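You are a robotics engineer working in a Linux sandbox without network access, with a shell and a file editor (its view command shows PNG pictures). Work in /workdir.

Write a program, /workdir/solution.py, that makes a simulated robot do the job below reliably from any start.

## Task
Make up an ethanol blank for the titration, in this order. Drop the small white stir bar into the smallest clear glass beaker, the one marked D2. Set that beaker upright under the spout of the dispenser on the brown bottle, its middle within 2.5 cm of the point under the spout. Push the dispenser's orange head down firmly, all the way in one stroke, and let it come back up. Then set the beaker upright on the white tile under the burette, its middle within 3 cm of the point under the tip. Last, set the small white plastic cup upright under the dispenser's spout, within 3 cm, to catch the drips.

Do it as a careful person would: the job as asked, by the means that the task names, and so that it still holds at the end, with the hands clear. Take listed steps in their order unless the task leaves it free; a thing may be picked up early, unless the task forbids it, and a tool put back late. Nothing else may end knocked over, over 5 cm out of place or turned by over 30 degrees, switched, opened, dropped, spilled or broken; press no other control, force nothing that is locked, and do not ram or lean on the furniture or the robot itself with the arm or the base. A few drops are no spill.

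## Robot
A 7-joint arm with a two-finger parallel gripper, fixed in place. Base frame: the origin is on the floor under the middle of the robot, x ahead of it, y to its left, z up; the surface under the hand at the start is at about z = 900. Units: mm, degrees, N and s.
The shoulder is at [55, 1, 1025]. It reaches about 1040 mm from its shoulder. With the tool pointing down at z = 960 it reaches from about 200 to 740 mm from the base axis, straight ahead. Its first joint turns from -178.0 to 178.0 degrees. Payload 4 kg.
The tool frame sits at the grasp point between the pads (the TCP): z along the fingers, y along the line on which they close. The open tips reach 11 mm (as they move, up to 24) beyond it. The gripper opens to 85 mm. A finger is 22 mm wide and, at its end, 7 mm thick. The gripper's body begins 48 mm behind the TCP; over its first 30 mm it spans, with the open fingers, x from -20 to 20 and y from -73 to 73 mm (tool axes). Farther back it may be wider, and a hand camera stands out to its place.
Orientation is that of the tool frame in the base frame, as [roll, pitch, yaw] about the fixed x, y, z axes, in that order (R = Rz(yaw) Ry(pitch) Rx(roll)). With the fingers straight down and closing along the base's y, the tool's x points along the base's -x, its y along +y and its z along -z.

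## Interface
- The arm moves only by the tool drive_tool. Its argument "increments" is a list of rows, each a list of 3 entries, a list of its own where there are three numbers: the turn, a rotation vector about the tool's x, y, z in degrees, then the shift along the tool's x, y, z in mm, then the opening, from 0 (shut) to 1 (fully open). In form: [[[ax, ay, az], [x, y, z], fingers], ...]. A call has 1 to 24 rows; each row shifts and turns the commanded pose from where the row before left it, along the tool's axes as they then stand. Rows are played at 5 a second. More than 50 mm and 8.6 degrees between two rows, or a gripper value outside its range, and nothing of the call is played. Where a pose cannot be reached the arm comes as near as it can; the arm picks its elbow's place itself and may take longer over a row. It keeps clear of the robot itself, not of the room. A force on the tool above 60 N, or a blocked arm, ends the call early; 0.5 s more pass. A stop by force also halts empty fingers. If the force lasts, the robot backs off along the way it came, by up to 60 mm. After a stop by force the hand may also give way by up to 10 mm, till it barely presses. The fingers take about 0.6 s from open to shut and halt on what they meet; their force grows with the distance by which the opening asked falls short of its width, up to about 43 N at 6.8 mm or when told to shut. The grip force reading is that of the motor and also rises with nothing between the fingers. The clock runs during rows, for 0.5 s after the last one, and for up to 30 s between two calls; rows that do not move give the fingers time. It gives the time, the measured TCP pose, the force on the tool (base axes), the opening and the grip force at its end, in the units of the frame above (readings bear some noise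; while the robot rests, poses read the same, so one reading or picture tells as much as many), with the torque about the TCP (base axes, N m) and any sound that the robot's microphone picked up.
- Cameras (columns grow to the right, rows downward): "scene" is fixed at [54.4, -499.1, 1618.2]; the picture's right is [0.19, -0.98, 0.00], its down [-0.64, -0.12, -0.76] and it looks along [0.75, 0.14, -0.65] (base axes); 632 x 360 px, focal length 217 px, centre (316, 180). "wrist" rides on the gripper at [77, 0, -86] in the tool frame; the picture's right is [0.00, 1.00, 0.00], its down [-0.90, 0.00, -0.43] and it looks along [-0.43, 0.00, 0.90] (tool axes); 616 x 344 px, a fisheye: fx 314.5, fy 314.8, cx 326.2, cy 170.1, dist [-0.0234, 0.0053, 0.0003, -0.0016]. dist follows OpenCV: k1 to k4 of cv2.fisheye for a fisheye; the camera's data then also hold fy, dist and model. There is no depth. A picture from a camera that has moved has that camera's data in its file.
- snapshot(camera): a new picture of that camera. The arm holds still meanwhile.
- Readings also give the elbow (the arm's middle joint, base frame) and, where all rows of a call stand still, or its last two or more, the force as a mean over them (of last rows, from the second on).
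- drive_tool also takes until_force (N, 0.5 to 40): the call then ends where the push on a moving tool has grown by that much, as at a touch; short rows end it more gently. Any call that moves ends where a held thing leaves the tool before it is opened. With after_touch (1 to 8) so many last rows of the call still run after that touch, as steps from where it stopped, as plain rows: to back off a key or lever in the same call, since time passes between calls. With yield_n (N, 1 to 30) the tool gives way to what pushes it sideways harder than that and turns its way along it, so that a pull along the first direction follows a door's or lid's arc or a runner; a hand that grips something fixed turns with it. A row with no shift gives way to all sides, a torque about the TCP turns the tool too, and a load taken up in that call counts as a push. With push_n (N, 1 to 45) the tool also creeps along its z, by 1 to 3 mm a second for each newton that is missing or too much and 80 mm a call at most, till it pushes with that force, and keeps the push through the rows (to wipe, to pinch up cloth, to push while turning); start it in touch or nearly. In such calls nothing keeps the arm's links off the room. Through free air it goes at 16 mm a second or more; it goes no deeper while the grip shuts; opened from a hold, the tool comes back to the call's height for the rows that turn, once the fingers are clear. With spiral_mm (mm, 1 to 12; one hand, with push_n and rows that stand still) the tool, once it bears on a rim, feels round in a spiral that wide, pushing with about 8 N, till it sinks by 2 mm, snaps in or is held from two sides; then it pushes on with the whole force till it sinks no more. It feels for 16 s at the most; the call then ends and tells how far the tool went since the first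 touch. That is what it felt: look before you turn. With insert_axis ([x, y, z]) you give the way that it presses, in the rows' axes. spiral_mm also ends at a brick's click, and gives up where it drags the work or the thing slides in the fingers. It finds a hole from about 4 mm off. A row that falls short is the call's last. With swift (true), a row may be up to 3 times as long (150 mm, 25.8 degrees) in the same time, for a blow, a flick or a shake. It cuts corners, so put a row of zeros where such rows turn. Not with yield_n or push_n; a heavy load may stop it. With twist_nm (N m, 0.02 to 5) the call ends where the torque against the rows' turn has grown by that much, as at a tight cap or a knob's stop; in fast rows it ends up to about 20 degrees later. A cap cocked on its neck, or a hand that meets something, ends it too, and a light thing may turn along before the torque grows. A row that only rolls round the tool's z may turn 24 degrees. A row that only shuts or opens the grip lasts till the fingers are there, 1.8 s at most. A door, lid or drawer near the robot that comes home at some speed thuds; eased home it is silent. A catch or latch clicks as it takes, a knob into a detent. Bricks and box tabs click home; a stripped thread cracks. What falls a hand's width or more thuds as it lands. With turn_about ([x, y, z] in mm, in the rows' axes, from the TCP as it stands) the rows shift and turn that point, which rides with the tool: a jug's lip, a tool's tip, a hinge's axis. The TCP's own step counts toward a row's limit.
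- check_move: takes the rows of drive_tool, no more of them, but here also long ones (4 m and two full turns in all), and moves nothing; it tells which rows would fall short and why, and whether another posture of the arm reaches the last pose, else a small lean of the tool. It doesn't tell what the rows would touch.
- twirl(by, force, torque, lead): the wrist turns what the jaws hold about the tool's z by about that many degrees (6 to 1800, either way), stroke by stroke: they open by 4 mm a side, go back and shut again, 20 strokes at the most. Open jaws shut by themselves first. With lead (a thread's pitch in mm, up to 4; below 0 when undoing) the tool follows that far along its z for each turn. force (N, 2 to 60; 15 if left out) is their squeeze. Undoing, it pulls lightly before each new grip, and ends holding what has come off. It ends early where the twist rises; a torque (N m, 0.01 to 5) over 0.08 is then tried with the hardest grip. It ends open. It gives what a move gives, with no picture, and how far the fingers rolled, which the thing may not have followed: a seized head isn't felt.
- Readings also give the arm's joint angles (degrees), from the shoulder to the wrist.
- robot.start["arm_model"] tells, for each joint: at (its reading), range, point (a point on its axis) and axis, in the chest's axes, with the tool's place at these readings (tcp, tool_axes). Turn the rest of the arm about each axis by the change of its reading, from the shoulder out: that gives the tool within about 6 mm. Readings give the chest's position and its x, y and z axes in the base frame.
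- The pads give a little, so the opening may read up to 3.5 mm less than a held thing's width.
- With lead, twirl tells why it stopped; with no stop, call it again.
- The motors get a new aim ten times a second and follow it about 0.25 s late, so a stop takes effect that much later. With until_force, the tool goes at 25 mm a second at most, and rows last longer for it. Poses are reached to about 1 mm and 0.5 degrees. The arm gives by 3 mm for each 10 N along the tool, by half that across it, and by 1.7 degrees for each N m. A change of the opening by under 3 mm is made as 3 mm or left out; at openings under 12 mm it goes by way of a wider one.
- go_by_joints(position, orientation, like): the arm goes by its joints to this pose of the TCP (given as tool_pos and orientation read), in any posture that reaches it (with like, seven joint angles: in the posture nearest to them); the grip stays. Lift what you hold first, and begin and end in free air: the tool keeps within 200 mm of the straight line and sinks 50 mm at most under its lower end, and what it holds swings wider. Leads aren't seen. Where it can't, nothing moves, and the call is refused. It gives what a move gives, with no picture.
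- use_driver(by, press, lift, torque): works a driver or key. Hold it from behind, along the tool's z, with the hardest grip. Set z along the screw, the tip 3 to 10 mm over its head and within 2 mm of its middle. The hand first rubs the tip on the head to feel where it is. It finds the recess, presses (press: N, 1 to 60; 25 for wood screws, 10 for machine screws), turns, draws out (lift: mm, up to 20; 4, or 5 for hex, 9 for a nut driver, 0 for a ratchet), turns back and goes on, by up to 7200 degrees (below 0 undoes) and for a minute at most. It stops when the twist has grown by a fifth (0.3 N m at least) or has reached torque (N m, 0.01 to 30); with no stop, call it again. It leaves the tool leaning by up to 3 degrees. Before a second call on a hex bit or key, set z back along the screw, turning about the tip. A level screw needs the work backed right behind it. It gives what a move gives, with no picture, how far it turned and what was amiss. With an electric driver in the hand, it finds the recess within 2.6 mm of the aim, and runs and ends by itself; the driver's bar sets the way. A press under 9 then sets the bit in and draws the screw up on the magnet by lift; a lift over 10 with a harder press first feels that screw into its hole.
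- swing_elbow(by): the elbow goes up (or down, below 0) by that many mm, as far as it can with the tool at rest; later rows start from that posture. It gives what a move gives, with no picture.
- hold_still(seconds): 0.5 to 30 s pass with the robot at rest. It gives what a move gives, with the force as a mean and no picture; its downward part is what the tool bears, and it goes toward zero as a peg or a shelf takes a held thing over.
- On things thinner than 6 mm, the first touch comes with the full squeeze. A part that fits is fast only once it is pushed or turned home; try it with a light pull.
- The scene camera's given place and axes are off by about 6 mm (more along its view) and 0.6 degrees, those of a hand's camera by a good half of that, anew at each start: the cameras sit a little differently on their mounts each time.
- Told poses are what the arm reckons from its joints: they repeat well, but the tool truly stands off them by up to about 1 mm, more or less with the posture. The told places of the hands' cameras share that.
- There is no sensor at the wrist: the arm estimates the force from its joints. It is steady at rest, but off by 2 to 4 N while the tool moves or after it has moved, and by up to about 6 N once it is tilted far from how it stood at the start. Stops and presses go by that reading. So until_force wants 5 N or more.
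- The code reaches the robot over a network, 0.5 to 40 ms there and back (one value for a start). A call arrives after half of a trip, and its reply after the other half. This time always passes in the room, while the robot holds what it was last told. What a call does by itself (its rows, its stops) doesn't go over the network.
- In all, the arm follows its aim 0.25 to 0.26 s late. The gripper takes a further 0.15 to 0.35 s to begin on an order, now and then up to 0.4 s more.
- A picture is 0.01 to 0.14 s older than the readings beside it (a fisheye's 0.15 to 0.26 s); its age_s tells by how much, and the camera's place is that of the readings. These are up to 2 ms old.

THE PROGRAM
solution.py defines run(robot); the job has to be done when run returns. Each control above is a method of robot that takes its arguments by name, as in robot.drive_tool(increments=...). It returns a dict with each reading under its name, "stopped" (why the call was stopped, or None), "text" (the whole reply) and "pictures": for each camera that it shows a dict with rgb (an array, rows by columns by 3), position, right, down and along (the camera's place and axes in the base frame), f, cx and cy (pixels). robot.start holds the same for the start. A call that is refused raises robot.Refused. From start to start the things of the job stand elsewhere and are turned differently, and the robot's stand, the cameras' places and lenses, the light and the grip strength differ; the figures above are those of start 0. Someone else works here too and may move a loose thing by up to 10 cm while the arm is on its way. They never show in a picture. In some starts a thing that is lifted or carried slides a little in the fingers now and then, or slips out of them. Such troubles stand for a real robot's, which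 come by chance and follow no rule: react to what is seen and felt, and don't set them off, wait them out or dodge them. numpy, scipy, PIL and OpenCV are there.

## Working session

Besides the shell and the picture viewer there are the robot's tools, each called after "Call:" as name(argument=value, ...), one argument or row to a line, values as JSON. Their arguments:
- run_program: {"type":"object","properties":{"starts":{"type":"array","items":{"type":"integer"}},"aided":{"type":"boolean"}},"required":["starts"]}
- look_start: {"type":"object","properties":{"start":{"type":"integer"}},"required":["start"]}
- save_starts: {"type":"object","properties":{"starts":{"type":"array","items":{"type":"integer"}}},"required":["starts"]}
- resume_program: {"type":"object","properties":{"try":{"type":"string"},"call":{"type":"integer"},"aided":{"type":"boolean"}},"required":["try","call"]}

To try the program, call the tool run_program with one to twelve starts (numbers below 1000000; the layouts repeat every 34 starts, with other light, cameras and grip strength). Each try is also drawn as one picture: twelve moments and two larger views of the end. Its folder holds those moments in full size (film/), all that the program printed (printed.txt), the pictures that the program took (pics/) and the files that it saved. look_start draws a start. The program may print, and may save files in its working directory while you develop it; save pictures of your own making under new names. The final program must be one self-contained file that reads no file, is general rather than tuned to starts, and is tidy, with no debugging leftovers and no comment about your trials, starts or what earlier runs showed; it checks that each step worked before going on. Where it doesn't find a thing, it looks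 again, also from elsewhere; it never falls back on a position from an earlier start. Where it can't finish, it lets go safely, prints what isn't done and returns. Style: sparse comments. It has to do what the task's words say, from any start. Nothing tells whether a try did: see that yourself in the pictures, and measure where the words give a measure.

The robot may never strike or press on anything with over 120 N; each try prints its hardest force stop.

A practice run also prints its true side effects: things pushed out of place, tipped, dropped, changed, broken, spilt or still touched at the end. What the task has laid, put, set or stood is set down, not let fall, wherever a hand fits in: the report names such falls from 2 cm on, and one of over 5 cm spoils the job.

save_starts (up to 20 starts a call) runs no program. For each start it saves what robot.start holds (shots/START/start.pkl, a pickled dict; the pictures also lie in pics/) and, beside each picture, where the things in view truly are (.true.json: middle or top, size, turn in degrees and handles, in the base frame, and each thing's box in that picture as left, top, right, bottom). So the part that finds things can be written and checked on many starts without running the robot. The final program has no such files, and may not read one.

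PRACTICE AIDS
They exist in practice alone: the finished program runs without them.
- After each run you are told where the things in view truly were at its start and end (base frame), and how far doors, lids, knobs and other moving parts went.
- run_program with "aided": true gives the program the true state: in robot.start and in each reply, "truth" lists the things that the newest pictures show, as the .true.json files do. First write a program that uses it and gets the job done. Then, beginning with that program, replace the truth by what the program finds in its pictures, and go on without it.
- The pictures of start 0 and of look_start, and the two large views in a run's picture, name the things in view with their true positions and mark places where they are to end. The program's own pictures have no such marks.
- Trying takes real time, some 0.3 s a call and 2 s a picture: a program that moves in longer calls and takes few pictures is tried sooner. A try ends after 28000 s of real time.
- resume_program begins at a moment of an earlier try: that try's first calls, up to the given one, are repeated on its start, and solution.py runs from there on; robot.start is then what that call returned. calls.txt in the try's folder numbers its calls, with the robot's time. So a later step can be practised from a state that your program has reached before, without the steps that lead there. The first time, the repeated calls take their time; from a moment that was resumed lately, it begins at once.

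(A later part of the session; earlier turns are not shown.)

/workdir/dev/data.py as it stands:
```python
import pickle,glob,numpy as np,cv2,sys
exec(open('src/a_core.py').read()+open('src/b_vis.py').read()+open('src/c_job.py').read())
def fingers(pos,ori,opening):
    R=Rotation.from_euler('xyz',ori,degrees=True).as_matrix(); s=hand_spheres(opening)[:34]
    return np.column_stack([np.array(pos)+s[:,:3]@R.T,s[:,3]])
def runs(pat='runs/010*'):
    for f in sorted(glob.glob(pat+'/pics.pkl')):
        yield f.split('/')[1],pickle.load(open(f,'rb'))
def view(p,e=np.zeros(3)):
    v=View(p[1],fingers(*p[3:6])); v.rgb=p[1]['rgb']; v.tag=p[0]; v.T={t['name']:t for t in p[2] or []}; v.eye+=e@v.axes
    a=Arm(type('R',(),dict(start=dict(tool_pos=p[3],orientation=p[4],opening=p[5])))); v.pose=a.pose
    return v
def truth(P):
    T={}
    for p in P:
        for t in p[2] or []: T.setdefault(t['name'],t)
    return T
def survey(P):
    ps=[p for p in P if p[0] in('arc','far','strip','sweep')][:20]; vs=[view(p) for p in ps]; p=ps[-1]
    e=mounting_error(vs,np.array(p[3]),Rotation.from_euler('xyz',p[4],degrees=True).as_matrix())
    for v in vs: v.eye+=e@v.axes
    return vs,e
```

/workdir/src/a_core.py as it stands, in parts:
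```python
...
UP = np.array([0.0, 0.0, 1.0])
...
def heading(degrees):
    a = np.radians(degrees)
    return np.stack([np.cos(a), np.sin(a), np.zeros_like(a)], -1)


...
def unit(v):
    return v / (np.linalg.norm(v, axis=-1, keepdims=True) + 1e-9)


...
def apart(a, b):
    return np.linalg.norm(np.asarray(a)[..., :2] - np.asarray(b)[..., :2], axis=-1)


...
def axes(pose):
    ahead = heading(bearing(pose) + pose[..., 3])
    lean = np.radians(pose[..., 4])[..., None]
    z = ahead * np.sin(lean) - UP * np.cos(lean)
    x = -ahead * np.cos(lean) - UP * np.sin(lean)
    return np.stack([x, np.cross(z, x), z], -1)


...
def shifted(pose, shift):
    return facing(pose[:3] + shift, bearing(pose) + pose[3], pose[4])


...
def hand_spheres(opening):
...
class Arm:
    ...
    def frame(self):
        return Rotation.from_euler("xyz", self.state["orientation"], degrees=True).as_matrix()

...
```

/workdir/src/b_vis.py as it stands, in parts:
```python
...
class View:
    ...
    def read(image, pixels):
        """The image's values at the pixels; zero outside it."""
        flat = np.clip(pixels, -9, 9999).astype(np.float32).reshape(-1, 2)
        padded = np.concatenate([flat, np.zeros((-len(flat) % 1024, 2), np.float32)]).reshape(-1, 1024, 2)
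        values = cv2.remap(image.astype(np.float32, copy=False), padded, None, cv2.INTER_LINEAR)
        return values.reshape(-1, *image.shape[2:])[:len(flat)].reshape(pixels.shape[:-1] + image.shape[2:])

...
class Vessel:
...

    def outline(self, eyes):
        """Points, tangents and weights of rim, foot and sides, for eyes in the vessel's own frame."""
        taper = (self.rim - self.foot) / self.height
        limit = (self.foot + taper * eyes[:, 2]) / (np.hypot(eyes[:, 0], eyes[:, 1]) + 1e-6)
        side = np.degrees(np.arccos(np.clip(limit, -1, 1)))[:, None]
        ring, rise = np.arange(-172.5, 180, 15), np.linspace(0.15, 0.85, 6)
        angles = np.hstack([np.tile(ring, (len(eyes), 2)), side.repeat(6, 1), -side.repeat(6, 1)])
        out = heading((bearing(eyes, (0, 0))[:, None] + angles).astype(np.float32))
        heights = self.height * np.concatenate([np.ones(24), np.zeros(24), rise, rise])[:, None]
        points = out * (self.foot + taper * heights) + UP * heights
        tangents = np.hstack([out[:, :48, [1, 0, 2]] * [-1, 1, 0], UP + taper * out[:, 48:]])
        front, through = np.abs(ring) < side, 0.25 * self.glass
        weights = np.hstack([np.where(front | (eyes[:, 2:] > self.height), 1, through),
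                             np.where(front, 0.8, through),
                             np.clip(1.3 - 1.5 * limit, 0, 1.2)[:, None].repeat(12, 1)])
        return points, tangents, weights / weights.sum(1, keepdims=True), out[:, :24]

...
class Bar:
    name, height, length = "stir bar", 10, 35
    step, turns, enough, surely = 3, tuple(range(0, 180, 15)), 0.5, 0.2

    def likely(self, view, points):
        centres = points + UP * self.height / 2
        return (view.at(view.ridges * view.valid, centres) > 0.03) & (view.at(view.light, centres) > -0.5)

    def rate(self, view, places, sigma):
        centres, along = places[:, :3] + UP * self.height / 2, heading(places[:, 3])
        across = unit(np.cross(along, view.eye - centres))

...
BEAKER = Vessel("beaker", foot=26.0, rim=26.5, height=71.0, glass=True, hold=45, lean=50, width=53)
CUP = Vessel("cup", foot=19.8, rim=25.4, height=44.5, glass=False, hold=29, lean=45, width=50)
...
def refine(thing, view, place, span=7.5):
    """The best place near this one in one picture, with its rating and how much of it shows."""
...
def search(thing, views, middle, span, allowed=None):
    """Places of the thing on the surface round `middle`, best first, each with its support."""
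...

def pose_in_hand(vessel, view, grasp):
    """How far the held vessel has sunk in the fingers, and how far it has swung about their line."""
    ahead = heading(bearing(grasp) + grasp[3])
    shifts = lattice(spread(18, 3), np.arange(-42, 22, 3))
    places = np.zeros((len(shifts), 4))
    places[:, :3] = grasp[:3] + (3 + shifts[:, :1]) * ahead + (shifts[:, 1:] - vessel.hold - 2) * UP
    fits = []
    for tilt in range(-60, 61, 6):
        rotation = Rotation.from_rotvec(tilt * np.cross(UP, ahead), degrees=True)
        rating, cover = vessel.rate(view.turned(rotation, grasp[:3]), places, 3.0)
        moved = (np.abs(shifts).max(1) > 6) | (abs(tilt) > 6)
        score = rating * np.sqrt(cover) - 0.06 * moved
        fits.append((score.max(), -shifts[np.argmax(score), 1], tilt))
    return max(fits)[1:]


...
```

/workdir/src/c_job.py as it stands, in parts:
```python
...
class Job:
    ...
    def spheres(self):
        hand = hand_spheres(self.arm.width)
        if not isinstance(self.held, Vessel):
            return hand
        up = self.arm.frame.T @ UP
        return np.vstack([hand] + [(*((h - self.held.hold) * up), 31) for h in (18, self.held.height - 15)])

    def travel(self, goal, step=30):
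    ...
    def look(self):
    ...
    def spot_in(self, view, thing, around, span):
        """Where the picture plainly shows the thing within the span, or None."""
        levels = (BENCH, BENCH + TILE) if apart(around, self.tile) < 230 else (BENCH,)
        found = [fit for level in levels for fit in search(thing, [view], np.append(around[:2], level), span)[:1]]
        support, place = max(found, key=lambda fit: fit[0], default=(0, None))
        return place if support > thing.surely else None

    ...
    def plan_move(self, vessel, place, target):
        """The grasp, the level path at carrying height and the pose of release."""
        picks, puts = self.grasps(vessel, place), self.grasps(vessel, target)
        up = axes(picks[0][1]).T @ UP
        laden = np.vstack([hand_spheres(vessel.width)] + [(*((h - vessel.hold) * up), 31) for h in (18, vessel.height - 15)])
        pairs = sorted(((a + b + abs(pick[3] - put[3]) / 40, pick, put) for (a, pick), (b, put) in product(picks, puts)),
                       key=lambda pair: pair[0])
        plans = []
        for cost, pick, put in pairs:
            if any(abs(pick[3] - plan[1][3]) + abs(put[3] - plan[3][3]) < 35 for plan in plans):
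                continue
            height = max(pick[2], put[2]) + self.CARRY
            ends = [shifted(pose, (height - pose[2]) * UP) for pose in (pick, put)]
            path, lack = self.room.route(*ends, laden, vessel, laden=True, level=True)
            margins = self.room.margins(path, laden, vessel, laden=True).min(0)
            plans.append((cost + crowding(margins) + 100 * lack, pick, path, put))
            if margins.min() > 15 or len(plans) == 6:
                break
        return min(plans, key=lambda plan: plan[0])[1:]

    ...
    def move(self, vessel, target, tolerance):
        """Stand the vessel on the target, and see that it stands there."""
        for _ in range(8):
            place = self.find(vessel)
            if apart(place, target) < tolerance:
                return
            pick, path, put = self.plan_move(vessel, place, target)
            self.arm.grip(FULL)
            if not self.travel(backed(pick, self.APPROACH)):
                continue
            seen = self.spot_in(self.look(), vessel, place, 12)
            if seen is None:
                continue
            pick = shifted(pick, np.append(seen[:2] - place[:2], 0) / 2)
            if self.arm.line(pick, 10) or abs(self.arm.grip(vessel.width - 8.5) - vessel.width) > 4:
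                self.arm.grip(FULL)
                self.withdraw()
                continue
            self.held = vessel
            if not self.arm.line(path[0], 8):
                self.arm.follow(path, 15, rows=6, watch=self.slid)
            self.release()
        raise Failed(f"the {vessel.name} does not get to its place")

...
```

View /workdir/dev/m.png

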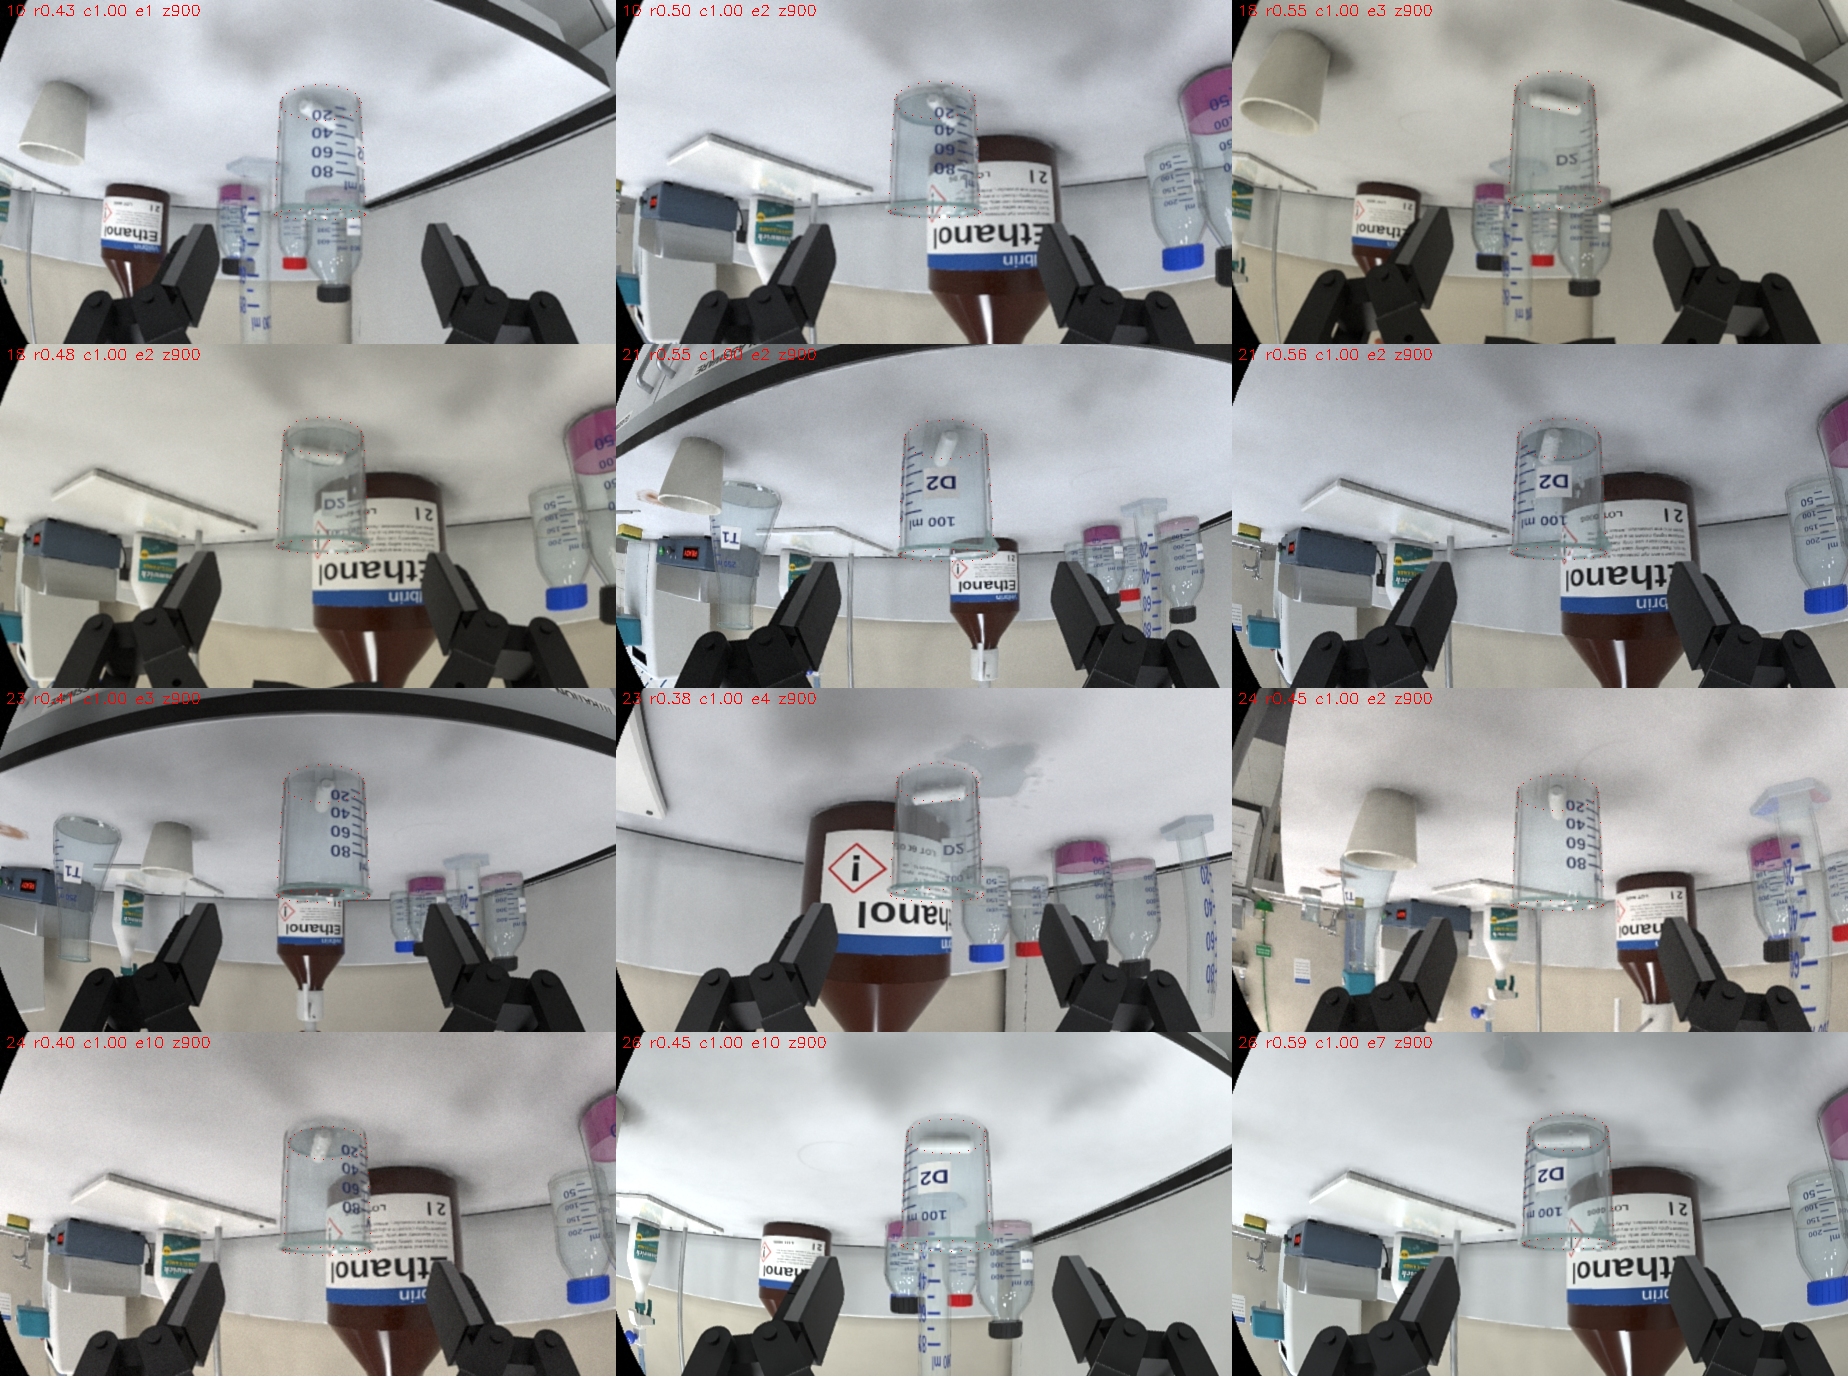

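```bash
cd /workdir && cat > dev/v16.py <<'EOF'
exec(open('dev/data.py').read())
rng=np.random.default_rng(0)
for V,n in((BEAKER,'beaker'),(CUP,'sample cup')):
  T=[];F=[]
  for name,P in runs('runs/010*'):
    vs,e=survey(P)
    for p in P:
        if p[0]!='pre '+n: continue
        v=view(p,e)
        if n not in v.T: continue
        c=np.array(v.T[n]['centre']); c[2]=v.T[n]['foot_top_z'][0]
        pl,r,cov=refine(V,v,np.append(c,0.))
        fs=[]
        for k in range(40):
            d=rng.uniform(25,100); a=rng.uniform(0,360)
            q,rr,cc=refine(V,v,np.append(c+d*heading(a),0.))
            if cc>.7: fs.append((rr,d))
        ahead=unit((c-v.eye)*[1,1,0]); side=np.cross(UP,ahead)
        print(name[9:],'%.2f'%r,'ahead %.1f side %.1f'%((pl[:3]-c)@ahead,(pl[:3]-c)@side),' false',[(round(float(a),2),int(d)) for a,d in sorted(fs)[::-1][:3]])
EOF
python dev/v16.py
```

```text
10 0.43 ahead 1.3 side 0.4  false [(0.28, 28), (0.28, 39), (0.27, 31)]
10 0.50 ahead -1.0 side -1.3  false [(0.29, 25), (0.27, 58), (0.26, 28)]
18 0.55 ahead -1.9 side 1.8  false [(0.31, 61), (0.31, 54), (0.25, 75)]
18 0.48 ahead -1.6 side -0.2  false [(0.25, 84), (0.25, 56), (0.24, 60)]
21 0.55 ahead -1.6 side -1.1  false [(0.38, 30), (0.24, 52), (0.23, 67)]
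21 0.56 ahead -1.6 side -0.9  false [(0.29, 44), (0.29, 68), (0.27, 64)]
23 0.41 ahead -3.3 side -0.0  false [(0.35, 57), (0.31, 46), (0.3, 47)]
23 0.38 ahead -4.1 side 0.1  false [(0.3, 25), (0.29, 25), (0.28, 78)]
24 0.45 ahead 1.2 side -1.2  false [(0.24, 53), (0.24, 49), (0.24, 62)]
24 0.40 ahead 10.3 side 0.1  false [(0.3, 49), (0.29, 45), (0.28, 63)]
26 0.45 ahead 9.6 side -1.9  false [(0.27, 89), (0.27, 43), (0.27, 41)]
26 0.59 ahead 6.9 side 0.9  false [(0.38, 62), (0.28, 71), (0.27, 68)]
28 0.51 ahead -1.5 side -1.6  false [(0.36, 25), (0.35, 30), (0.27, 30)]
28 0.36 ahead 10.9 side 0.4  false [(0.3, 28), (0.3, 26), (0.29, 33)]
29 0.61 ahead 0.5 side -0.5  false [(0.44, 25), (0.38, 33), (0.3, 50)]
29 0.57 ahead -1.1 side -0.3  false [(0.3, 51), (0.27, 57), (0.27, 52)]
31 0.51 ahead 1.5 side -1.1  false [(0.35, 28), (0.25, 54), (0.24, 59)]
31 0.53 ahead 6.8 side -0.9  false [(0.35, 44), (0.28, 36), (0.26, 50)]
32 0.52 ahead 3.3 side 1.5  false [(0.32, 40), (0.28, 25), (0.28, 49)]
32 0.58 ahead 2.3 side 0.9  false [(0.3, 35), (0.29, 32), (0.28, 98)]
5 0.59 ahead 4.6 side -0.2  false [(0.44, 33), (0.35, 28), (0.28, 43)]
5 0.48 ahead 6.1 side 2.1  false [(0.43, 64), (0.43, 53), (0.39, 37)]
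6 0.49 ahead 2.3 side 0.1  false [(0.33, 29), (0.33, 25), (0.33, 25)]
6 0.54 ahead -0.2 side -0.8  false [(0.32, 32), (0.26, 61), (0.25, 38)]
10 0.61 ahead -5.2 side -0.8  false [(0.36, 25), (0.14, 32), (0.14, 34)]
18 0.68 ahead -5.8 side 2.4  false [(0.14, 32), (0.13, 39), (0.13, 49)]
21 0.65 ahead -4.8 side -1.2  false [(0.2, 31), (0.19, 27), (0.17, 83)]
23 0.58 ahead -6.2 side 0.4  false [(0.21, 25), (0.21, 28), (0.21, 37)]
24 0.55 ahead -5.0 side -1.7  false [(0.19, 78), (0.19, 67), (0.16, 35)]
26 0.62 ahead -1.3 side -1.9  false [(0.15, 29), (0.13, 26), (0.12, 31)]
26 0.57 ahead 0.6 side 2.9  false [(0.17, 28), (0.16, 55), (0.16, 46)]
26 0.58 ahead 0.4 side -2.5  false [(0.18, 29), (0.18, 30), (0.17, 27)]
28 0.63 ahead -6.9 side -1.1  false [(0.15, 79), (0.15, 71), (0.15, 93)]
29 0.68 ahead -3.2 side -0.4  false [(0.18, 30), (0.15, 64), (0.14, 55)]
31 0.58 ahead -1.5 side -0.9  false [(0.21, 28), (0.21, 31), (0.16, 55)]
32 0.69 ahead -3.9 side 1.2  false [(0.21, 76), (0.19, 35), (0.18, 55)]
5 0.55 ahead 1.2 side 2.0  false [(0.18, 38), (0.18, 33), (0.18, 41)]
6 0.61 ahead -5.0 side 1.7  false [(0.19, 29), (0.19, 34), (0.19, 27)]
```

```bash
cd /workdir && python - <<'EOF'
import re
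p='src/b_vis.py'; s=open(p).read()
s=s.replace("tuple(range(0, 180, 15)), 0.5, 0.2\n","tuple(range(0, 180, 15)), 0.5, 0.24\n")
s=s.replace('''def pose_in_hand(''','''def stayed(vessel, view, place):
    """The vessel's place, if it shows better where it was than anywhere round about."""
    near, rating, _ = refine(vessel, view, place)
    rivals = [refine(vessel, view, other) for _, other in search(vessel, [view], place[:3], 110)]
    bar = max([0.35] + [rival for other, rival, cover in rivals if cover > 0.7 and apart(other, near) > 15])
    return near if rating > bar - 0.02 else None


def pose_in_hand(''')
open(p,'w').write(s)
p='src/c_job.py'; s=open(p).read()
s=s.replace('''            seen = self.spot_in(self.look(), vessel, place, 12)
            if seen is None:
                continue
            pick = shifted(pick, np.append(seen[:2] - place[:2], 0) / 2)
''','''            seen = stayed(vessel, self.look(), place)
            if seen is None:
                continue
            across = axes(pick)[:, 1]
            pick = shifted(pick, across * ((seen - place)[:3] @ across))
''')
s=s.replace('''        hand = hand_spheres(self.arm.width)
        if not isinstance(self.held, Vessel):
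            return hand
        up = self.arm.frame.T @ UP
        return np.vstack([hand] + [(*((h - self.held.hold) * up), 31) for h in (18, self.held.height - 15)])
''','''        if isinstance(self.held, Vessel):
            return self.held.spheres(self.arm.frame)
        return hand_spheres(self.arm.width)
''')
s=s.replace('''        up = axes(picks[0][1]).T @ UP
        laden = np.vstack([hand_spheres(vessel.width)] + [(*((h - vessel.hold) * up), 31) for h in (18, vessel.height - 15)])
''','''        laden = vessel.spheres(axes(picks[0][1]))
''')
open(p,'w').write(s)
p='src/b_vis.py'; s=open(p).read()
s=s.replace('''    def outline(self, eyes):''','''    def spheres(self, frame):
        """The hand with the vessel upright in it."""
        body = [(*((height - self.hold) * UP @ frame), 31) for height in (18, self.height - 15)]
        return np.vstack([hand_spheres(self.width), body])

    def outline(self, eyes):''')
open(p,'w').write(s)
EOF
cat > dev/spy.py <<'EOF'


import pickle, time, sys, traceback
class Spy:
    def __init__(s, robot):
        s.robot = robot; s.Refused = robot.Refused; s.start = robot.start; s.T = {}; s.last = robot.start; s.n = 0; s.note(robot.start); s.pics = []
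    def note(s, r):
        for t in r.get("truth") or []:
            old = s.T.get(t["name"]); s.T[t["name"]] = t
            if t["name"] in ("stir bar", "beaker", "sample cup") and (not old or np.abs(np.subtract(old["centre"], t["centre"])).max() > 0 or old["tilt"] != t["tilt"]):
                print("     ~", t["name"], t["centre"], "tilt", t["tilt"], "yaw", t["yaw"], "rel", np.subtract(t["centre"], s.last["tool_pos"]).round())
    def __getattr__(s, name):
        def call(**k):
            r = getattr(s.robot, name)(**k); s.n += 1
            if "tool_pos" in r: s.last = r
            if name == "snapshot":
                tag = "/".join(STACK[-3:])
                if "sweep" in STACK: tag = "sweep"
                print("  pic", len(s.pics), tag)
                s.pics.append((tag, {a: b for a, b in r["pictures"][k["camera"]].items()}, r.get("truth"), s.last["tool_pos"], s.last["orientation"], s.last["opening"]))
            elif name not in ("check_move", "hold_still"):
                print("  #%d %s t=%.1f" % (s.n, name, r["time_s"]), r["tool_pos"], "open", r["opening"], r["grip_force"], "F", r["contact_force"], "q", np.round(r["joint angles"]).astype(int).tolist(), (r["stopped"] or "")[:70], [(k, v) for k, v in r.items() if k not in s.start and k not in ("stopped", "text") and "turn about" not in k] or "")
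            s.note(r)
            return r
        return call
STACK = []
def brief(x):
    if isinstance(x, (Vessel, Bar)): return x.name
    if isinstance(x, np.ndarray): return str(np.round(x, 1).tolist()) if x.size < 8 else "arr"
    if isinstance(x, (float, np.floating)): return "%.2f" % x
    if isinstance(x, (list, tuple)): return "(" + ", ".join(brief(y) for y in x[:4]) + ")"
    if isinstance(x, (View, Job, Room, Arm)) or callable(x): return "."
    return str(x)
def traced(f, name, quiet=False):
    def g(*a, **k):
        if not quiet: print("> " * len(STACK) + name, *[brief(x) for x in a if brief(x) != "."])
        STACK.append(name); t = time.process_time()
        try: r = f(*a, **k)
        finally: STACK.pop()
        if r is not None or quiet: print("< " * len(STACK) + name, *([brief(x) for x in a[:1] if brief(x) != "."] if quiet else []), "=", brief(r), "[%.1fs]" % (time.process_time() - t))
        return r
    return g
for _n in "survey sweep find make_room pick_bar lower_bar bar_is_in release right move head_is_up dispense let_go withdraw drop_bar finish stand_up".split():
    if hasattr(Job, _n): setattr(Job, _n, traced(getattr(Job, _n), _n))
for _n in "plan_move bar_grasp travel slid".split():
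    setattr(Job, _n, traced(getattr(Job, _n), _n, True))
for _n in "search stayed pose_in_hand find_head find_spout find_burette mounting_error".split():
    globals()[_n] = traced(globals()[_n], _n, True)
real_run = run
def run(robot):
    out = sys.stdout
    sys.stdout = open("log.txt", "w", buffering=1)
    robot = Spy(robot); t = time.time()
    try:
        real_run(robot)
    except Exception:
        traceback.print_exc(file=sys.stdout)
    pickle.dump(robot.pics, open("pics.pkl", "wb"))
    sys.stdout = out
    print(open("log.txt").read().splitlines()[-1][:200], "| pics", len(robot.pics), "calls", robot.n, "wall %d" % (time.time() - t))
EOF
cat > build.sh <<'EOF'
#!/bin/bash
cd /workdir
if [ "$1" = dev ]; then cat src/a_core.py src/b_vis.py src/c_job.py dev/spy.py > solution.py; else cat src/a_core.py src/b_vis.py src/c_job.py > solution.py; fi
python -c "import ast;ast.parse(open('solution.py').read())"
EOF
chmod +x build.sh; ./build.sh dev; python -c "import solution"; rm -rf __pycache__
```

```text
(no output)
```

Call:
run_program(
  starts=[0,4],
  aided=true,
)

```text
start 0: the program ran to its end; ended at 300 s after 233 calls; force stops 0; side effects: none; picture: runs/012_start0/film.png
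truly, at the start (base frame, mm): stir bar middle [337.0, -199.0, 905.0], turned -120.0 degrees; beaker middle [499.0, 66.0, 936.0], turned 29.0 degrees; dispenser filling spot top [541.0, -301.0, 900.0], turned -135.0 degrees; dispenser piston middle [636.0, -396.0, 1207.0], slid to -0.0 (shut 0.0, open 25.0); burette tile top [354.0, -523.0, 912.0], turned -135.0 degrees; sample cup middle [412.0, -32.0, 923.0], turned 25.0 degrees; measuring cylinder middle [629.0, -78.0, 1000.0], turned -135.0 degrees; conical flask middle [219.0, -290.0, 970.0], turned -135.0 degrees; bottle cap middle [707.0, -184.0, 1021.0], turned -135.0 degrees; media bottle middle [707.0, -184.0, 965.0], turned -135.0 degrees; bottle cap middle [792.0, -71.0, 1059.0], turned -135.0 degrees
truly, at the end (base frame, mm): stir bar middle [350.0, -516.0, 921.0], turned -141.0 degrees; beaker middle [356.0, -523.0, 948.0], turned -40.0 degrees; dispenser filling spot top [541.0, -301.0, 900.0], turned -135.0 degrees; dispenser piston middle [636.0, -396.0, 1207.0], slid to -0.0 (shut 0.0, open 25.0); burette tile top [354.0, -523.0, 912.0], turned -135.0 degrees; sample cup middle [543.0, -302.0, 923.0], turned 3.0 degrees; bottle-top dispenser middle [611.0, -371.0, 1030.0], turned -135.0 degrees; bottle cap middle [707.0, -184.0, 1021.0], turned -135.0 degrees; measuring cylinder middle [629.0, -78.0, 1000.0], turned -135.0 degrees; media bottle middle [707.0, -184.0, 965.0], turned -135.0 degrees; conical flask middle [219.0, -290.0, 970.0], turned -135.0 degrees; burette stopcock middle [335.0, -504.0, 1137.0], turned to -0.0 degrees (shut 0.0, open 90.0); bottle cap middle [813.0, -290.0, 1021.0], turned -135.0 degrees; media bottle middle [813.0, -290.0, 965.0], turned -135.0 degrees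; bottle cap middle [792.0, -71.0, 1059.0], turned -135.0 degrees; media bottle middle [792.0, -71.0, 984.0], turned -135.0 degrees
truly, parts that move: dispenser piston slides from 0 (shut) to 25 (open) mm: -0 at the start, -0 to 25 on the way, -0 at the end; burette stopcock turns from 0 (shut) to 90 (open) degrees: -0 at the start, -0 to -0 on the way, -0 at the end; fume hood light switch turns from 0 (shut) to 90 (open) degrees: -0 at the start, -0 to -0 on the way, -0 at the end; fume hood fan switch turns from 0 (shut) to 90 (open) degrees: -0 at the start, -0 to -0 on the way, -0 at the end; titration top drawer slides from 0 (shut) to 380 (open) mm: 0 at the start, 0 to 0 on the way, 0 at the end; titration second drawer slides from 0 (shut) to 380 (open) mm: 0 at the start, 0 to 0 on the way, 0 at the end; spray bottle trigger turns from 0 (shut) to 20 (open) degrees: -0 at the start, -0 to -0 on the way, -0 at the end
Done. | pics 54 calls 233 wall 320

start 4: the program ran to its end; ended at 37 s after 29 calls; force stops 0; side effects: none; picture: runs/012_start4/film.png
truly, at the start (base frame, mm): stir bar middle [482.0, -92.0, 905.0], turned -36.0 degrees; beaker middle [443.0, -147.0, 936.0], turned -162.0 degrees; dispenser filling spot top [541.0, -301.0, 900.0], turned -135.0 degrees; dispenser piston middle [636.0, -396.0, 1207.0], slid to -0.0 (shut 0.0, open 25.0); burette tile top [354.0, -523.0, 912.0], turned -135.0 degrees; sample cup middle [253.0, -137.0, 923.0], turned -67.0 degrees; measuring cylinder middle [629.0, -78.0, 1000.0], turned -135.0 degrees; conical flask middle [219.0, -290.0, 970.0], turned -135.0 degrees; bottle cap middle [707.0, -184.0, 1021.0], turned -135.0 degrees; media bottle middle [707.0, -184.0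, 965.0], turned -135.0 degrees; bottle cap middle [792.0, -71.0, 1059.0], turned -135.0 degrees
truly, at the end (base frame, mm): beaker middle [443.0, -147.0, 936.0], turned -162.0 degrees; dispenser filling spot top [541.0, -301.0, 900.0], turned -135.0 degrees; dispenser piston middle [636.0, -396.0, 1207.0], slid to -0.0 (shut 0.0, open 25.0); burette tile top [354.0, -523.0, 912.0], turned -135.0 degrees; sample cup middle [253.0, -137.0, 923.0], turned -67.0 degrees
truly, parts that move: dispenser piston slides from 0 (shut) to 25 (open) mm: -0 at the start, -0 to -0 on the way, -0 at the end; burette stopcock turns from 0 (shut) to 90 (open) degrees: -0 at the start, -0 to -0 on the way, -0 at the end
Stopped: the hand cannot get up to look round. Not done: look over the bench; drop the stir bar into the beaker; set the beaker under the spout; push the dispenser's head; set the beaker on the tile;  | pics 7 calls 29 wall 29
```

```bash
cd /workdir && cat runs/012_start4/log.txt | cut -c1-220 | tail -22; grep -v '^  #' runs/012_start0/log.txt | cut -c1-200 | grep -v 'pic .* sweep'
```

```text
  pic 0 sweep
  #8 drive_tool t=18.0 [266.0, -245.1, 1213.9] open 85.3 0.0 F [-1.7, -2.0, 0.2] q [-20, -3, 28, 78, 2, 99, -2]  
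  pic 1 sweep
  #11 drive_tool t=20.5 [350.7, -135.1, 1215.7] open 85.3 0.1 F [0.0, -1.8, -0.2] q [-9, -2, 15, 77, 1, 100, -1]  
  pic 2 sweep
  #14 drive_tool t=23.1 [379.8, 0.0, 1214.4] open 85.3 0.0 F [0.7, -0.4, 1.9] q [3, -2, 3, 78, 0, 99, 0]  
  pic 3 sweep
  #17 drive_tool t=26.2 [350.1, 134.3, 1215.9] open 85.3 0.0 F [0.1, -0.7, -0.3] q [14, -1, -10, 77, 0, 100, 1]  
  pic 4 sweep
  #20 drive_tool t=28.6 [264.4, 245.1, 1214.5] open 85.3 0.0 F [-0.1, -1.6, -0.1] q [26, -1, -23, 77, 0, 99, 1]  
  pic 5 sweep
  #23 drive_tool t=31.8 [142.2, 309.3, 1215.7] open 85.3 0.0 F [0.5, -1.3, 0.5] q [53, -1, -21, 77, 0, 99, 1]  
  pic 6 sweep
< sweep = (., ., ., .) [0.6s]
> sweep 300 1215 -33 [75, 50, 25, 0, -25, -50, -75]
  #26 drive_tool t=34.7 [140.0, 298.5, 1214.8] open 85.3 0.0 F [-0.5, 0.3, 2.6] q [50, -15, -15, 91, -7, 83, 9]  [('out of reach, approached as far as the arm can', "row 3 (row 3: the arm would meet the robot's body; sho
  #27 swing_elbow t=35.5 [140.1, 298.5, 1214.7] open 85.3 0.1 F [-0.6, 0.4, 2.6] q [50, -15, -15, 91, -7, 83, 9]  [('out of reach, approached as far as the arm can', 'row 1')]
  #28 drive_tool t=36.4 [139.8, 298.3, 1215.4] open 85.3 0.0 F [-1.3, -0.3, 1.4] q [50, -15, -15, 91, -8, 83, 9]  [('out of reach, approached as far as the arm can', "row 2 (row 2: the arm would meet the robot's body; sh
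  #29 swing_elbow t=37.2 [139.8, 298.4, 1215.3] open 85.3 0.1 F [-1.2, -0.4, 1.4] q [50, -15, -15, 91, -8, 83, 9]  [('out of reach, approached as far as the arm can', 'row 1')]
< < travel = False [0.0s]
let_go
Stopped: the hand cannot get up to look round. Not done: look over the bench; drop the stir bar into the beaker; set the beaker under the spout; push the dispenser's head; set the beaker on the tile; set the cup under th
     ~ stir bar [337.0, -199.0, 905.0] tilt 0 yaw -120.0 rel [ -35. -230. -224.]
     ~ beaker [499.0, 66.0, 936.0] tilt 0 yaw 29.0 rel [ 127.   34. -194.]
     ~ sample cup [412.0, -32.0, 923.0] tilt 0 yaw 25.0 rel [  40.  -64. -206.]
survey 0
> sweep 320 1215 -5 [-75, -50, -25, 0, 25, 50, 75]
< < travel = True [0.0s]
< sweep = (., ., ., .) [0.6s]
> sweep 300 1215 -33 [75, 50, 25, 0, -25, -50, -75]
< < travel = True [0.0s]
< sweep = (., ., ., .) [0.6s]
> sweep 370 1300 -66 [-80, -55, -30, -5, 20, 45]
< < travel = True [0.1s]
< sweep = (., ., ., .) [0.6s]
< mounting_error (., ., ., .) = [-2.2, -0.3, 1.2] [0.1s]
< find_head (., ., ., .) = [636.8, -394.7, 1207.2] [0.0s]
< find_spout (., ., ., .) = [543.3, -301.2, 900.0] [0.8s]
< find_burette (., ., ., .) = [355.0, -522.0, 900.0] [0.2s]
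< search beaker = ((2.50, [502.4, 67.3, 900.0, 0.0]), (-0.38, [497.2, 67.1, 900.0, 0.0]), (-0.68, [209.5, -301.6, 900.0, 0.0]), (-0.68, [208.9, -292.4, 900.0, 0.0])) [1.0s]
< search cup = ((1.34, [415.4, -31.4, 900.0, 0.0]), (-0.79, [99.3, -398.7, 900.0, 0.0]), (-0.91, [405.0, -39.8, 900.0, 0.0]), (-0.92, [407.2, -23.2, 900.0, 0.0])) [1.1s]
< search stir bar = ((2.12, [337.9, -197.4, 900.0, 60.7]), (0.75, [424.8, -48.9, 900.0, 27.5]), (0.38, [433.5, -45.1, 900.0, 46.6]), (0.25, [429.0, -21.6, 900.0, 144.7])) [2.5s]
survey = True [8.3s]
drop_bar
> find beaker
< < travel = True [0.0s]
  pic 20 drop_bar/find
< < search beaker = ((0.20, [500.7, 67.3, 900.0, 0.0]), (-0.11, [392.7, 17.8, 900.0, 0.0]), (-0.12, [495.6, 66.1, 900.0, 0.0]), (-0.12, [498.4, 60.5, 900.0, 0.0])) [0.0s]
< find = [500.7, 67.3, 900.0, 0.0] [0.1s]
> pick_bar
> > find stir bar
< < < travel = True [0.0s]
  pic 21 drop_bar/pick_bar/find
< < < search stir bar = ((0.39, [338.6, -197.4, 900.0, 60.0]), (-0.12, [360.4, -73.7, 900.0, 9.0]), (-0.12, [322.4, -207.7, 900.0, 12.0]), (-0.12, [334.9, -187.4, 900.0, 0.0])) [0.0s]
< < find = [338.6, -197.4, 900.0, 60.0] [0.1s]
< < bar_grasp = (58.69, 30.00, [338.6, -197.4, 925.5, 275.3, 0.0]) [0.0s]
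< < travel = True [0.0s]
  pic 22 drop_bar/pick_bar
< < search stir bar = ((0.39, [337.3, -198.7, 900.0, 58.0]), (-0.12, [332.1, -190.4, 900.0, 10.0])) [0.0s]
     ~ stir bar [337.0, -199.0, 905.0] tilt 1 yaw -120.0 rel [ -1.  -0. -20.]
     ~ stir bar [337.0, -199.0, 1005.0] tilt 2 yaw -120.0 rel [  0.  -0. -21.]
< pick_bar = True [0.3s]
> lower_bar
     ~ stir bar [420.0, -65.0, 1011.0] tilt 1 yaw -92.0 rel [ -0.  -0. -20.]
     ~ stir bar [500.0, 66.0, 1016.0] tilt 1 yaw -72.0 rel [ -0.  -0. -20.]
< < travel = True [0.0s]
  pic 23 drop_bar/lower_bar
< < search beaker = ((0.13, [499.9, 66.3, 900.0, 0.0])) [0.0s]
     ~ stir bar [500.0, 66.0, 983.0] tilt 1 yaw -71.0 rel [  0.   0. -21.]
     ~ stir bar [500.0, 67.0, 962.0] tilt 1 yaw -71.0 rel [  0.   0. -21.]
< lower_bar = True [0.1s]
     ~ stir bar [500.0, 67.0, 909.0] tilt 38 yaw -72.0 rel [  0.   0. -74.]
     ~ beaker [500.0, 67.0, 936.0] tilt 0 yaw 29.0 rel [  0.   0. -47.]
> bar_is_in
< < travel = True [0.0s]
  pic 24 drop_bar/bar_is_in
< < search beaker = ((0.25, [501.6, 67.0, 900.0, 0.0]), (-0.10, [392.7, 18.3, 900.0, 0.0]), (-0.12, [498.4, 58.8, 900.0, 0.0]), (-0.12, [506.7, 67.6, 900.0, 0.0])) [0.0s]
< < search stir bar = ((0.41, [501.6, 68.3, 904.0, 107.0])) [0.0s]
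< bar_is_in = True [0.1s]
move beaker [543.3, -301.2, 900.0] 10
> find beaker
< < travel = True [0.0s]
  pic 25 move/find
< < search beaker = ((0.23, [501.6, 67.7, 900.0, 0.0]), (-0.12, [508.4, 67.0, 900.0, 0.0]), (-0.12, [494.8, 64.2, 900.0, 0.0]), (-0.12, [498.3, 60.2, 900.0, 0.0])) [0.0s]
< find = [501.6, 67.7, 900.0, 0.0] [0.1s]
< plan_move = ([499.7, 68.8, 946.9, 321.1, 50.0], arr, [542.5, -299.0, 946.9, 321.8, 50.0]) [0.4s]
< travel = True [0.4s]
  pic 26 move
< < search beaker = ((0.05, [501.9, 65.9, 900.0, 0.0]), (-0.02, [508.4, 63.9, 900.0, 0.0]), (-0.12, [526.4, 53.4, 900.0, 0.0]), (-0.12, [550.3, 42.5, 900.0, 0.0])) [0.0s]
< stayed beaker = [501.9, 65.9, 900.0, 0.0] [0.0s]
     ~ stir bar [500.0, 67.0, 909.0] tilt 42 yaw -72.0 rel [  1.  -1. -38.]
     ~ beaker [501.0, 67.0, 936.0] tilt 0 yaw 30.0 rel [  2.  -1. -11.]
     ~ stir bar [502.0, 68.0, 934.0] tilt 38 yaw -72.0 rel [  2.  -1. -38.]
     ~ beaker [502.0, 68.0, 961.0] tilt 0 yaw 29.0 rel [  2.  -1. -10.]
     ~ beaker [501.0, 68.0, 961.0] tilt 0 yaw 30.0 rel [  1.  -1. -10.]
     ~ stir bar [516.0, -6.0, 934.0] tilt 39 yaw -91.0 rel [  2.  -1. -38.]
     ~ beaker [516.0, -6.0, 961.0] tilt 0 yaw 10.0 rel [  2.  -1. -10.]
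     ~ stir bar [515.0, -5.0, 934.0] tilt 42 yaw -91.0 rel [  1.  -1. -38.]
     ~ beaker [515.0, -5.0, 961.0] tilt 0 yaw 10.0 rel [  1.  -1. -11.]
     ~ stir bar [515.0, -6.0, 934.0] tilt 42 yaw -91.0 rel [  1.  -2. -38.]
     ~ beaker [515.0, -6.0, 961.0] tilt 0 yaw 10.0 rel [  1.  -2. -11.]
  pic 27 move/slid
< < pose_in_hand beaker = (-3, 6) [0.0s]
< slid = None [0.1s]
     ~ stir bar [519.0, -80.0, 934.0] tilt 51 yaw -108.0 rel [  0.  -2. -38.]
     ~ beaker [520.0, -80.0, 961.0] tilt 0 yaw -6.0 rel [  1.  -2. -11.]
     ~ stir bar [518.0, -79.0, 934.0] tilt 55 yaw -108.0 rel [ -1.  -1. -38.]
     ~ beaker [520.0, -79.0, 961.0] tilt 0 yaw -6.0 rel [  1.  -1. -11.]
  pic 28 move/slid
< < pose_in_hand beaker = (-3, 6) [0.0s]
< slid = None [0.1s]
     ~ stir bar [522.0, -153.0, 935.0] tilt 49 yaw -118.0 rel [  1.  -2. -38.]
     ~ beaker [522.0, -153.0, 962.0] tilt 0 yaw -16.0 rel [  1.  -2. -11.]
     ~ stir bar [521.0, -153.0, 934.0] tilt 49 yaw -118.0 rel [ -0.  -2. -38.]
     ~ beaker [522.0, -153.0, 961.0] tilt 0 yaw -16.0 rel [  1.  -2. -11.]
  pic 29 move/slid
< < pose_in_hand beaker = (0, 0) [0.0s]
< slid = None [0.1s]
     ~ stir bar [525.0, -227.0, 934.0] tilt 81 yaw -116.0 rel [ -3.  -0. -38.]
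     ~ beaker [528.0, -229.0, 961.0] tilt 0 yaw -14.0 rel [  0.  -2. -11.]
     ~ stir bar [526.0, -227.0, 934.0] tilt 69 yaw -116.0 rel [ -2.  -1. -38.]
     ~ beaker [528.0, -228.0, 961.0] tilt 0 yaw -14.0 rel [  0.  -2. -11.]
  pic 30 move/slid
< < pose_in_hand beaker = (0, 0) [0.0s]
< slid = None [0.1s]
     ~ stir bar [541.0, -300.0, 934.0] tilt 74 yaw -112.0 rel [ -2.  -1. -38.]
     ~ beaker [544.0, -301.0, 961.0] tilt 0 yaw -10.0 rel [  1.  -2. -11.]
     ~ stir bar [542.0, -301.0, 934.0] tilt 61 yaw -112.0 rel [ -1.  -2. -38.]
  pic 31 move/slid
< < pose_in_hand beaker = (0, 0) [0.0s]
< slid = None [0.1s]
> release
  pic 32 move/release
< < pose_in_hand beaker = (0, 0) [0.0s]
     ~ stir bar [542.0, -300.0, 909.0] tilt 73 yaw -112.0 rel [ -2.  -0. -38.]
     ~ beaker [544.0, -301.0, 936.0] tilt 1 yaw -10.0 rel [  0.  -1. -11.]
     ~ stir bar [541.0, -300.0, 909.0] tilt 72 yaw -112.0 rel [ -2.  -0. -38.]
     ~ beaker [544.0, -301.0, 936.0] tilt 0 yaw -10.0 rel [  0.  -1. -11.]
> > withdraw
> find beaker
< < travel = True [0.4s]
  pic 33 move/find
< < search beaker = ((0.20, [545.3, -301.3, 900.0, 0.0]), (-0.12, [550.3, -300.6, 900.0, 0.0])) [0.0s]
< find = [545.3, -301.3, 900.0, 0.0] [0.5s]
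dispense
> head_is_up
< < travel = True [0.4s]
  pic 34 dispense/head_is_up
< head_is_up = True [0.5s]
< travel = True [0.4s]
     ~ stir bar [538.0, -299.0, 909.0] tilt 107 yaw -112.0 rel [ -91.   90. -312.]
> head_is_up
< < travel = True [0.0s]
  pic 35 dispense/head_is_up
< head_is_up = True [0.1s]
move beaker [355.0, -522.0, 912.0] 12
> find beaker
< < travel = True [0.4s]
  pic 36 move/find
< < search beaker = ((0.19, [545.3, -301.3, 900.0, 0.0]), (-0.12, [547.6, -308.1, 900.0, 0.0]), (-0.12, [555.1, -303.0, 900.0, 0.0])) [0.0s]
< find = [545.3, -301.3, 900.0, 0.0] [0.5s]
< plan_move = ([544.5, -299.1, 946.9, 321.7, 50.0], arr, [355.4, -519.7, 958.9, 320.4, 50.0]) [0.4s]
< travel = True [0.4s]
  pic 37 move
< < search beaker = ((0.01, [545.3, -302.6, 900.0, 0.0]), (-0.04, [547.3, -314.1, 900.0, 0.0]), (-0.11, [614.8, -321.3, 900.0, 0.0]), (-0.11, [599.5, -299.0, 900.0, 0.0])) [0.0s]
< stayed beaker = [544.6, -301.6, 900.0, 0.0] [0.0s]
     ~ stir bar [539.0, -300.0, 909.0] tilt 110 yaw -111.0 rel [ -5.  -0. -38.]
     ~ beaker [545.0, -301.0, 936.0] tilt 0 yaw -10.0 rel [  1.  -1. -11.]
     ~ stir bar [538.0, -298.0, 946.0] tilt 132 yaw -112.0 rel [ -6.   0. -38.]
     ~ beaker [545.0, -300.0, 973.0] tilt 1 yaw -10.0 rel [  1.  -2. -12.]
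     ~ stir bar [465.0, -337.0, 945.0] tilt 139 yaw -114.0 rel [ -8.   1. -39.]
     ~ beaker [473.0, -340.0, 972.0] tilt 0 yaw -13.0 rel [  0.  -2. -12.]
     ~ stir bar [466.0, -337.0, 945.0] tilt 126 yaw -114.0 rel [ -7.   0. -39.]
  pic 38 move/slid
< < pose_in_hand beaker = (0, 0) [0.0s]
< slid = None [0.1s]
     ~ stir bar [421.0, -393.0, 946.0] tilt 138 yaw -123.0 rel [ -7.   3. -38.]
     ~ beaker [429.0, -398.0, 973.0] tilt 1 yaw -21.0 rel [  1.  -2. -11.]
     ~ stir bar [422.0, -393.0, 945.0] tilt 137 yaw -122.0 rel [ -6.   2. -39.]
     ~ beaker [429.0, -397.0, 972.0] tilt 1 yaw -21.0 rel [  1.  -2. -12.]
  pic 39 move/slid
< < pose_in_hand beaker = (0, 0) [0.0s]
< slid = None [0.1s]
     ~ stir bar [382.0, -452.0, 946.0] tilt 154 yaw -132.0 rel [ -8.   4. -38.]
     ~ beaker [390.0, -458.0, 973.0] tilt 0 yaw -31.0 rel [  0.  -2. -11.]
  pic 40 move/slid
< < pose_in_hand beaker = (0, 0) [0.0s]
< slid = None [0.1s]
     ~ stir bar [351.0, -516.0, 945.0] tilt 131 yaw -141.0 rel [ -5.   4. -39.]
     ~ beaker [356.0, -522.0, 972.0] tilt 0 yaw -40.0 rel [  0.  -2. -12.]
     ~ stir bar [350.0, -516.0, 945.0] tilt 133 yaw -141.0 rel [ -6.   4. -38.]
  pic 41 move/slid
< < pose_in_hand beaker = (0, 0) [0.0s]
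< slid = None [0.1s]
> release
     ~ stir bar [351.0, -516.0, 945.0] tilt 133 yaw -141.0 rel [ -5.   4. -38.]
  pic 42 move/release
< < pose_in_hand beaker = (0, 0) [0.0s]
     ~ stir bar [350.0, -516.0, 921.0] tilt 141 yaw -141.0 rel [ -6.   5. -39.]
     ~ beaker [356.0, -523.0, 948.0] tilt 0 yaw -40.0 rel [ -0.  -2. -12.]
     ~ stir bar [350.0, -516.0, 921.0] tilt 140 yaw -141.0 rel [ -6.   5. -39.]
> > withdraw
> find beaker
< < travel = True [0.4s]
  pic 43 move/find
< < search beaker = ((0.09, [359.6, -526.3, 900.0, 0.0]), (-0.12, [357.8, -519.8, 900.0, 0.0]), (-0.12, [356.1, -624.9, 900.0, 0.0]), (-0.12, [284.4, -504.6, 900.0, 0.0])) [0.0s]
< < search beaker = ((0.25, [357.9, -523.8, 912.0, 0.0]), (-0.12, [358.4, -527.4, 912.0, 0.0]), (-0.12, [288.6, -502.1, 912.0, 0.0]), (-0.12, [355.3, -615.8, 912.0, 0.0])) [0.0s]
< find = [357.9, -523.8, 912.0, 0.0] [0.5s]
move cup [543.3, -301.2, 900.0] 12
> find cup
< < travel = True [0.0s]
  pic 44 move/find
< < search cup = ((0.21, [414.7, -30.7, 900.0, 0.0]), (0.00, [408.6, -29.7, 900.0, 0.0]), (-0.12, [416.9, -24.6, 900.0, 0.0]), (-0.12, [412.9, -38.9, 900.0, 0.0])) [0.0s]
< find = [414.7, -30.7, 900.0, 0.0] [0.2s]
< plan_move = ([413.4, -29.1, 931.1, 314.7, 45.0], arr, [542.5, -299.2, 931.1, 321.8, 45.0]) [0.1s]
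< travel = True [0.0s]
  pic 45 move
< < search cup = ((0.13, [412.2, -30.0, 900.0, 0.0]), (-0.12, [407.9, -29.5, 900.0, 0.0]), (-0.12, [415.2, -37.5, 900.0, 0.0]), (-0.12, [410.9, -23.9, 900.0, 0.0])) [0.0s]
< stayed cup = [412.2, -30.0, 900.0, 0.0] [0.0s]
     ~ sample cup [414.0, -31.0, 923.0] tilt 0 yaw 24.0 rel [ 2. -1. -8.]
     ~ sample cup [414.0, -30.0, 947.0] tilt 1 yaw 24.0 rel [ 1. -1. -9.]
     ~ sample cup [446.0, -99.0, 948.0] tilt 0 yaw 16.0 rel [ 1. -2. -8.]
     ~ sample cup [447.0, -99.0, 948.0] tilt 0 yaw 16.0 rel [ 2. -2. -8.]
  pic 46 move/slid
< < pose_in_hand cup = (-3, 6) [0.0s]
< slid = None [0.1s]
     ~ sample cup [479.0, -166.0, 948.0] tilt 1 yaw 11.0 rel [ 0. -1. -8.]
  pic 47 move/slid
< < pose_in_hand cup = (-3, 6) [0.1s]
< slid = None [0.2s]
     ~ sample cup [511.0, -234.0, 948.0] tilt 1 yaw 7.0 rel [ 1. -2. -8.]
  pic 48 move/slid
< < pose_in_hand cup = (-3, 6) [0.1s]
< slid = None [0.2s]
     ~ sample cup [542.0, -301.0, 948.0] tilt 1 yaw 4.0 rel [ 0. -2. -8.]
  pic 49 move/slid
< < pose_in_hand cup = (0, 0) [0.1s]
< slid = None [0.2s]
> release
  pic 50 move/release
< < pose_in_hand cup = (0, 0) [0.1s]
     ~ sample cup [543.0, -302.0, 923.0] tilt 1 yaw 4.0 rel [ 0. -2. -8.]
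     ~ sample cup [543.0, -302.0, 923.0] tilt 0 yaw 3.0 rel [ 0. -2. -8.]
> > withdraw
> find cup
< < travel = True [0.4s]
  pic 51 move/find
< < search cup = ((0.21, [545.9, -302.2, 900.0, 0.0]), (-0.02, [549.4, -301.2, 900.0, 0.0]), (-0.08, [599.9, -415.7, 900.0, 0.0]), (-0.12, [540.4, -292.9, 900.0, 0.0])) [0.0s]
< find = [545.9, -302.2, 900.0, 0.0] [0.5s]
finish
> move beaker [355.0, -522.0, 912.0] 18
> > find beaker
< < < travel = True [0.0s]
  pic 52 finish/move/find
< < < search beaker = ((0.10, [359.4, -525.3, 900.0, 0.0]), (-0.11, [395.1, -633.0, 900.0, 0.0]), (-0.12, [347.6, -600.0, 900.0, 0.0]), (-0.12, [358.4, -530.6, 900.0, 0.0])) [0.0s]
< < < search beaker = ((0.23, [357.9, -523.8, 912.0, 0.0]), (-0.12, [388.1, -620.8, 912.0, 0.0]), (-0.12, [348.4, -592.1, 912.0, 0.0]), (-0.12, [357.1, -517.0, 912.0, 0.0])) [0.0s]
< < find = [357.9, -523.8, 912.0, 0.0] [0.2s]
> move cup [543.3, -301.2, 900.0] 18
> > find cup
< < < travel = True [0.0s]
  pic 53 finish/move/find
< < < search cup = ((0.22, [545.9, -302.2, 900.0, 0.0]), (-0.03, [541.9, -294.7, 900.0, 0.0]), (-0.08, [539.1, -300.9, 900.0, 0.0]), (-0.08, [603.1, -417.7, 900.0, 0.0])) [0.0s]
< < find = [545.9, -302.2, 900.0, 0.0] [0.2s]
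Done.
```

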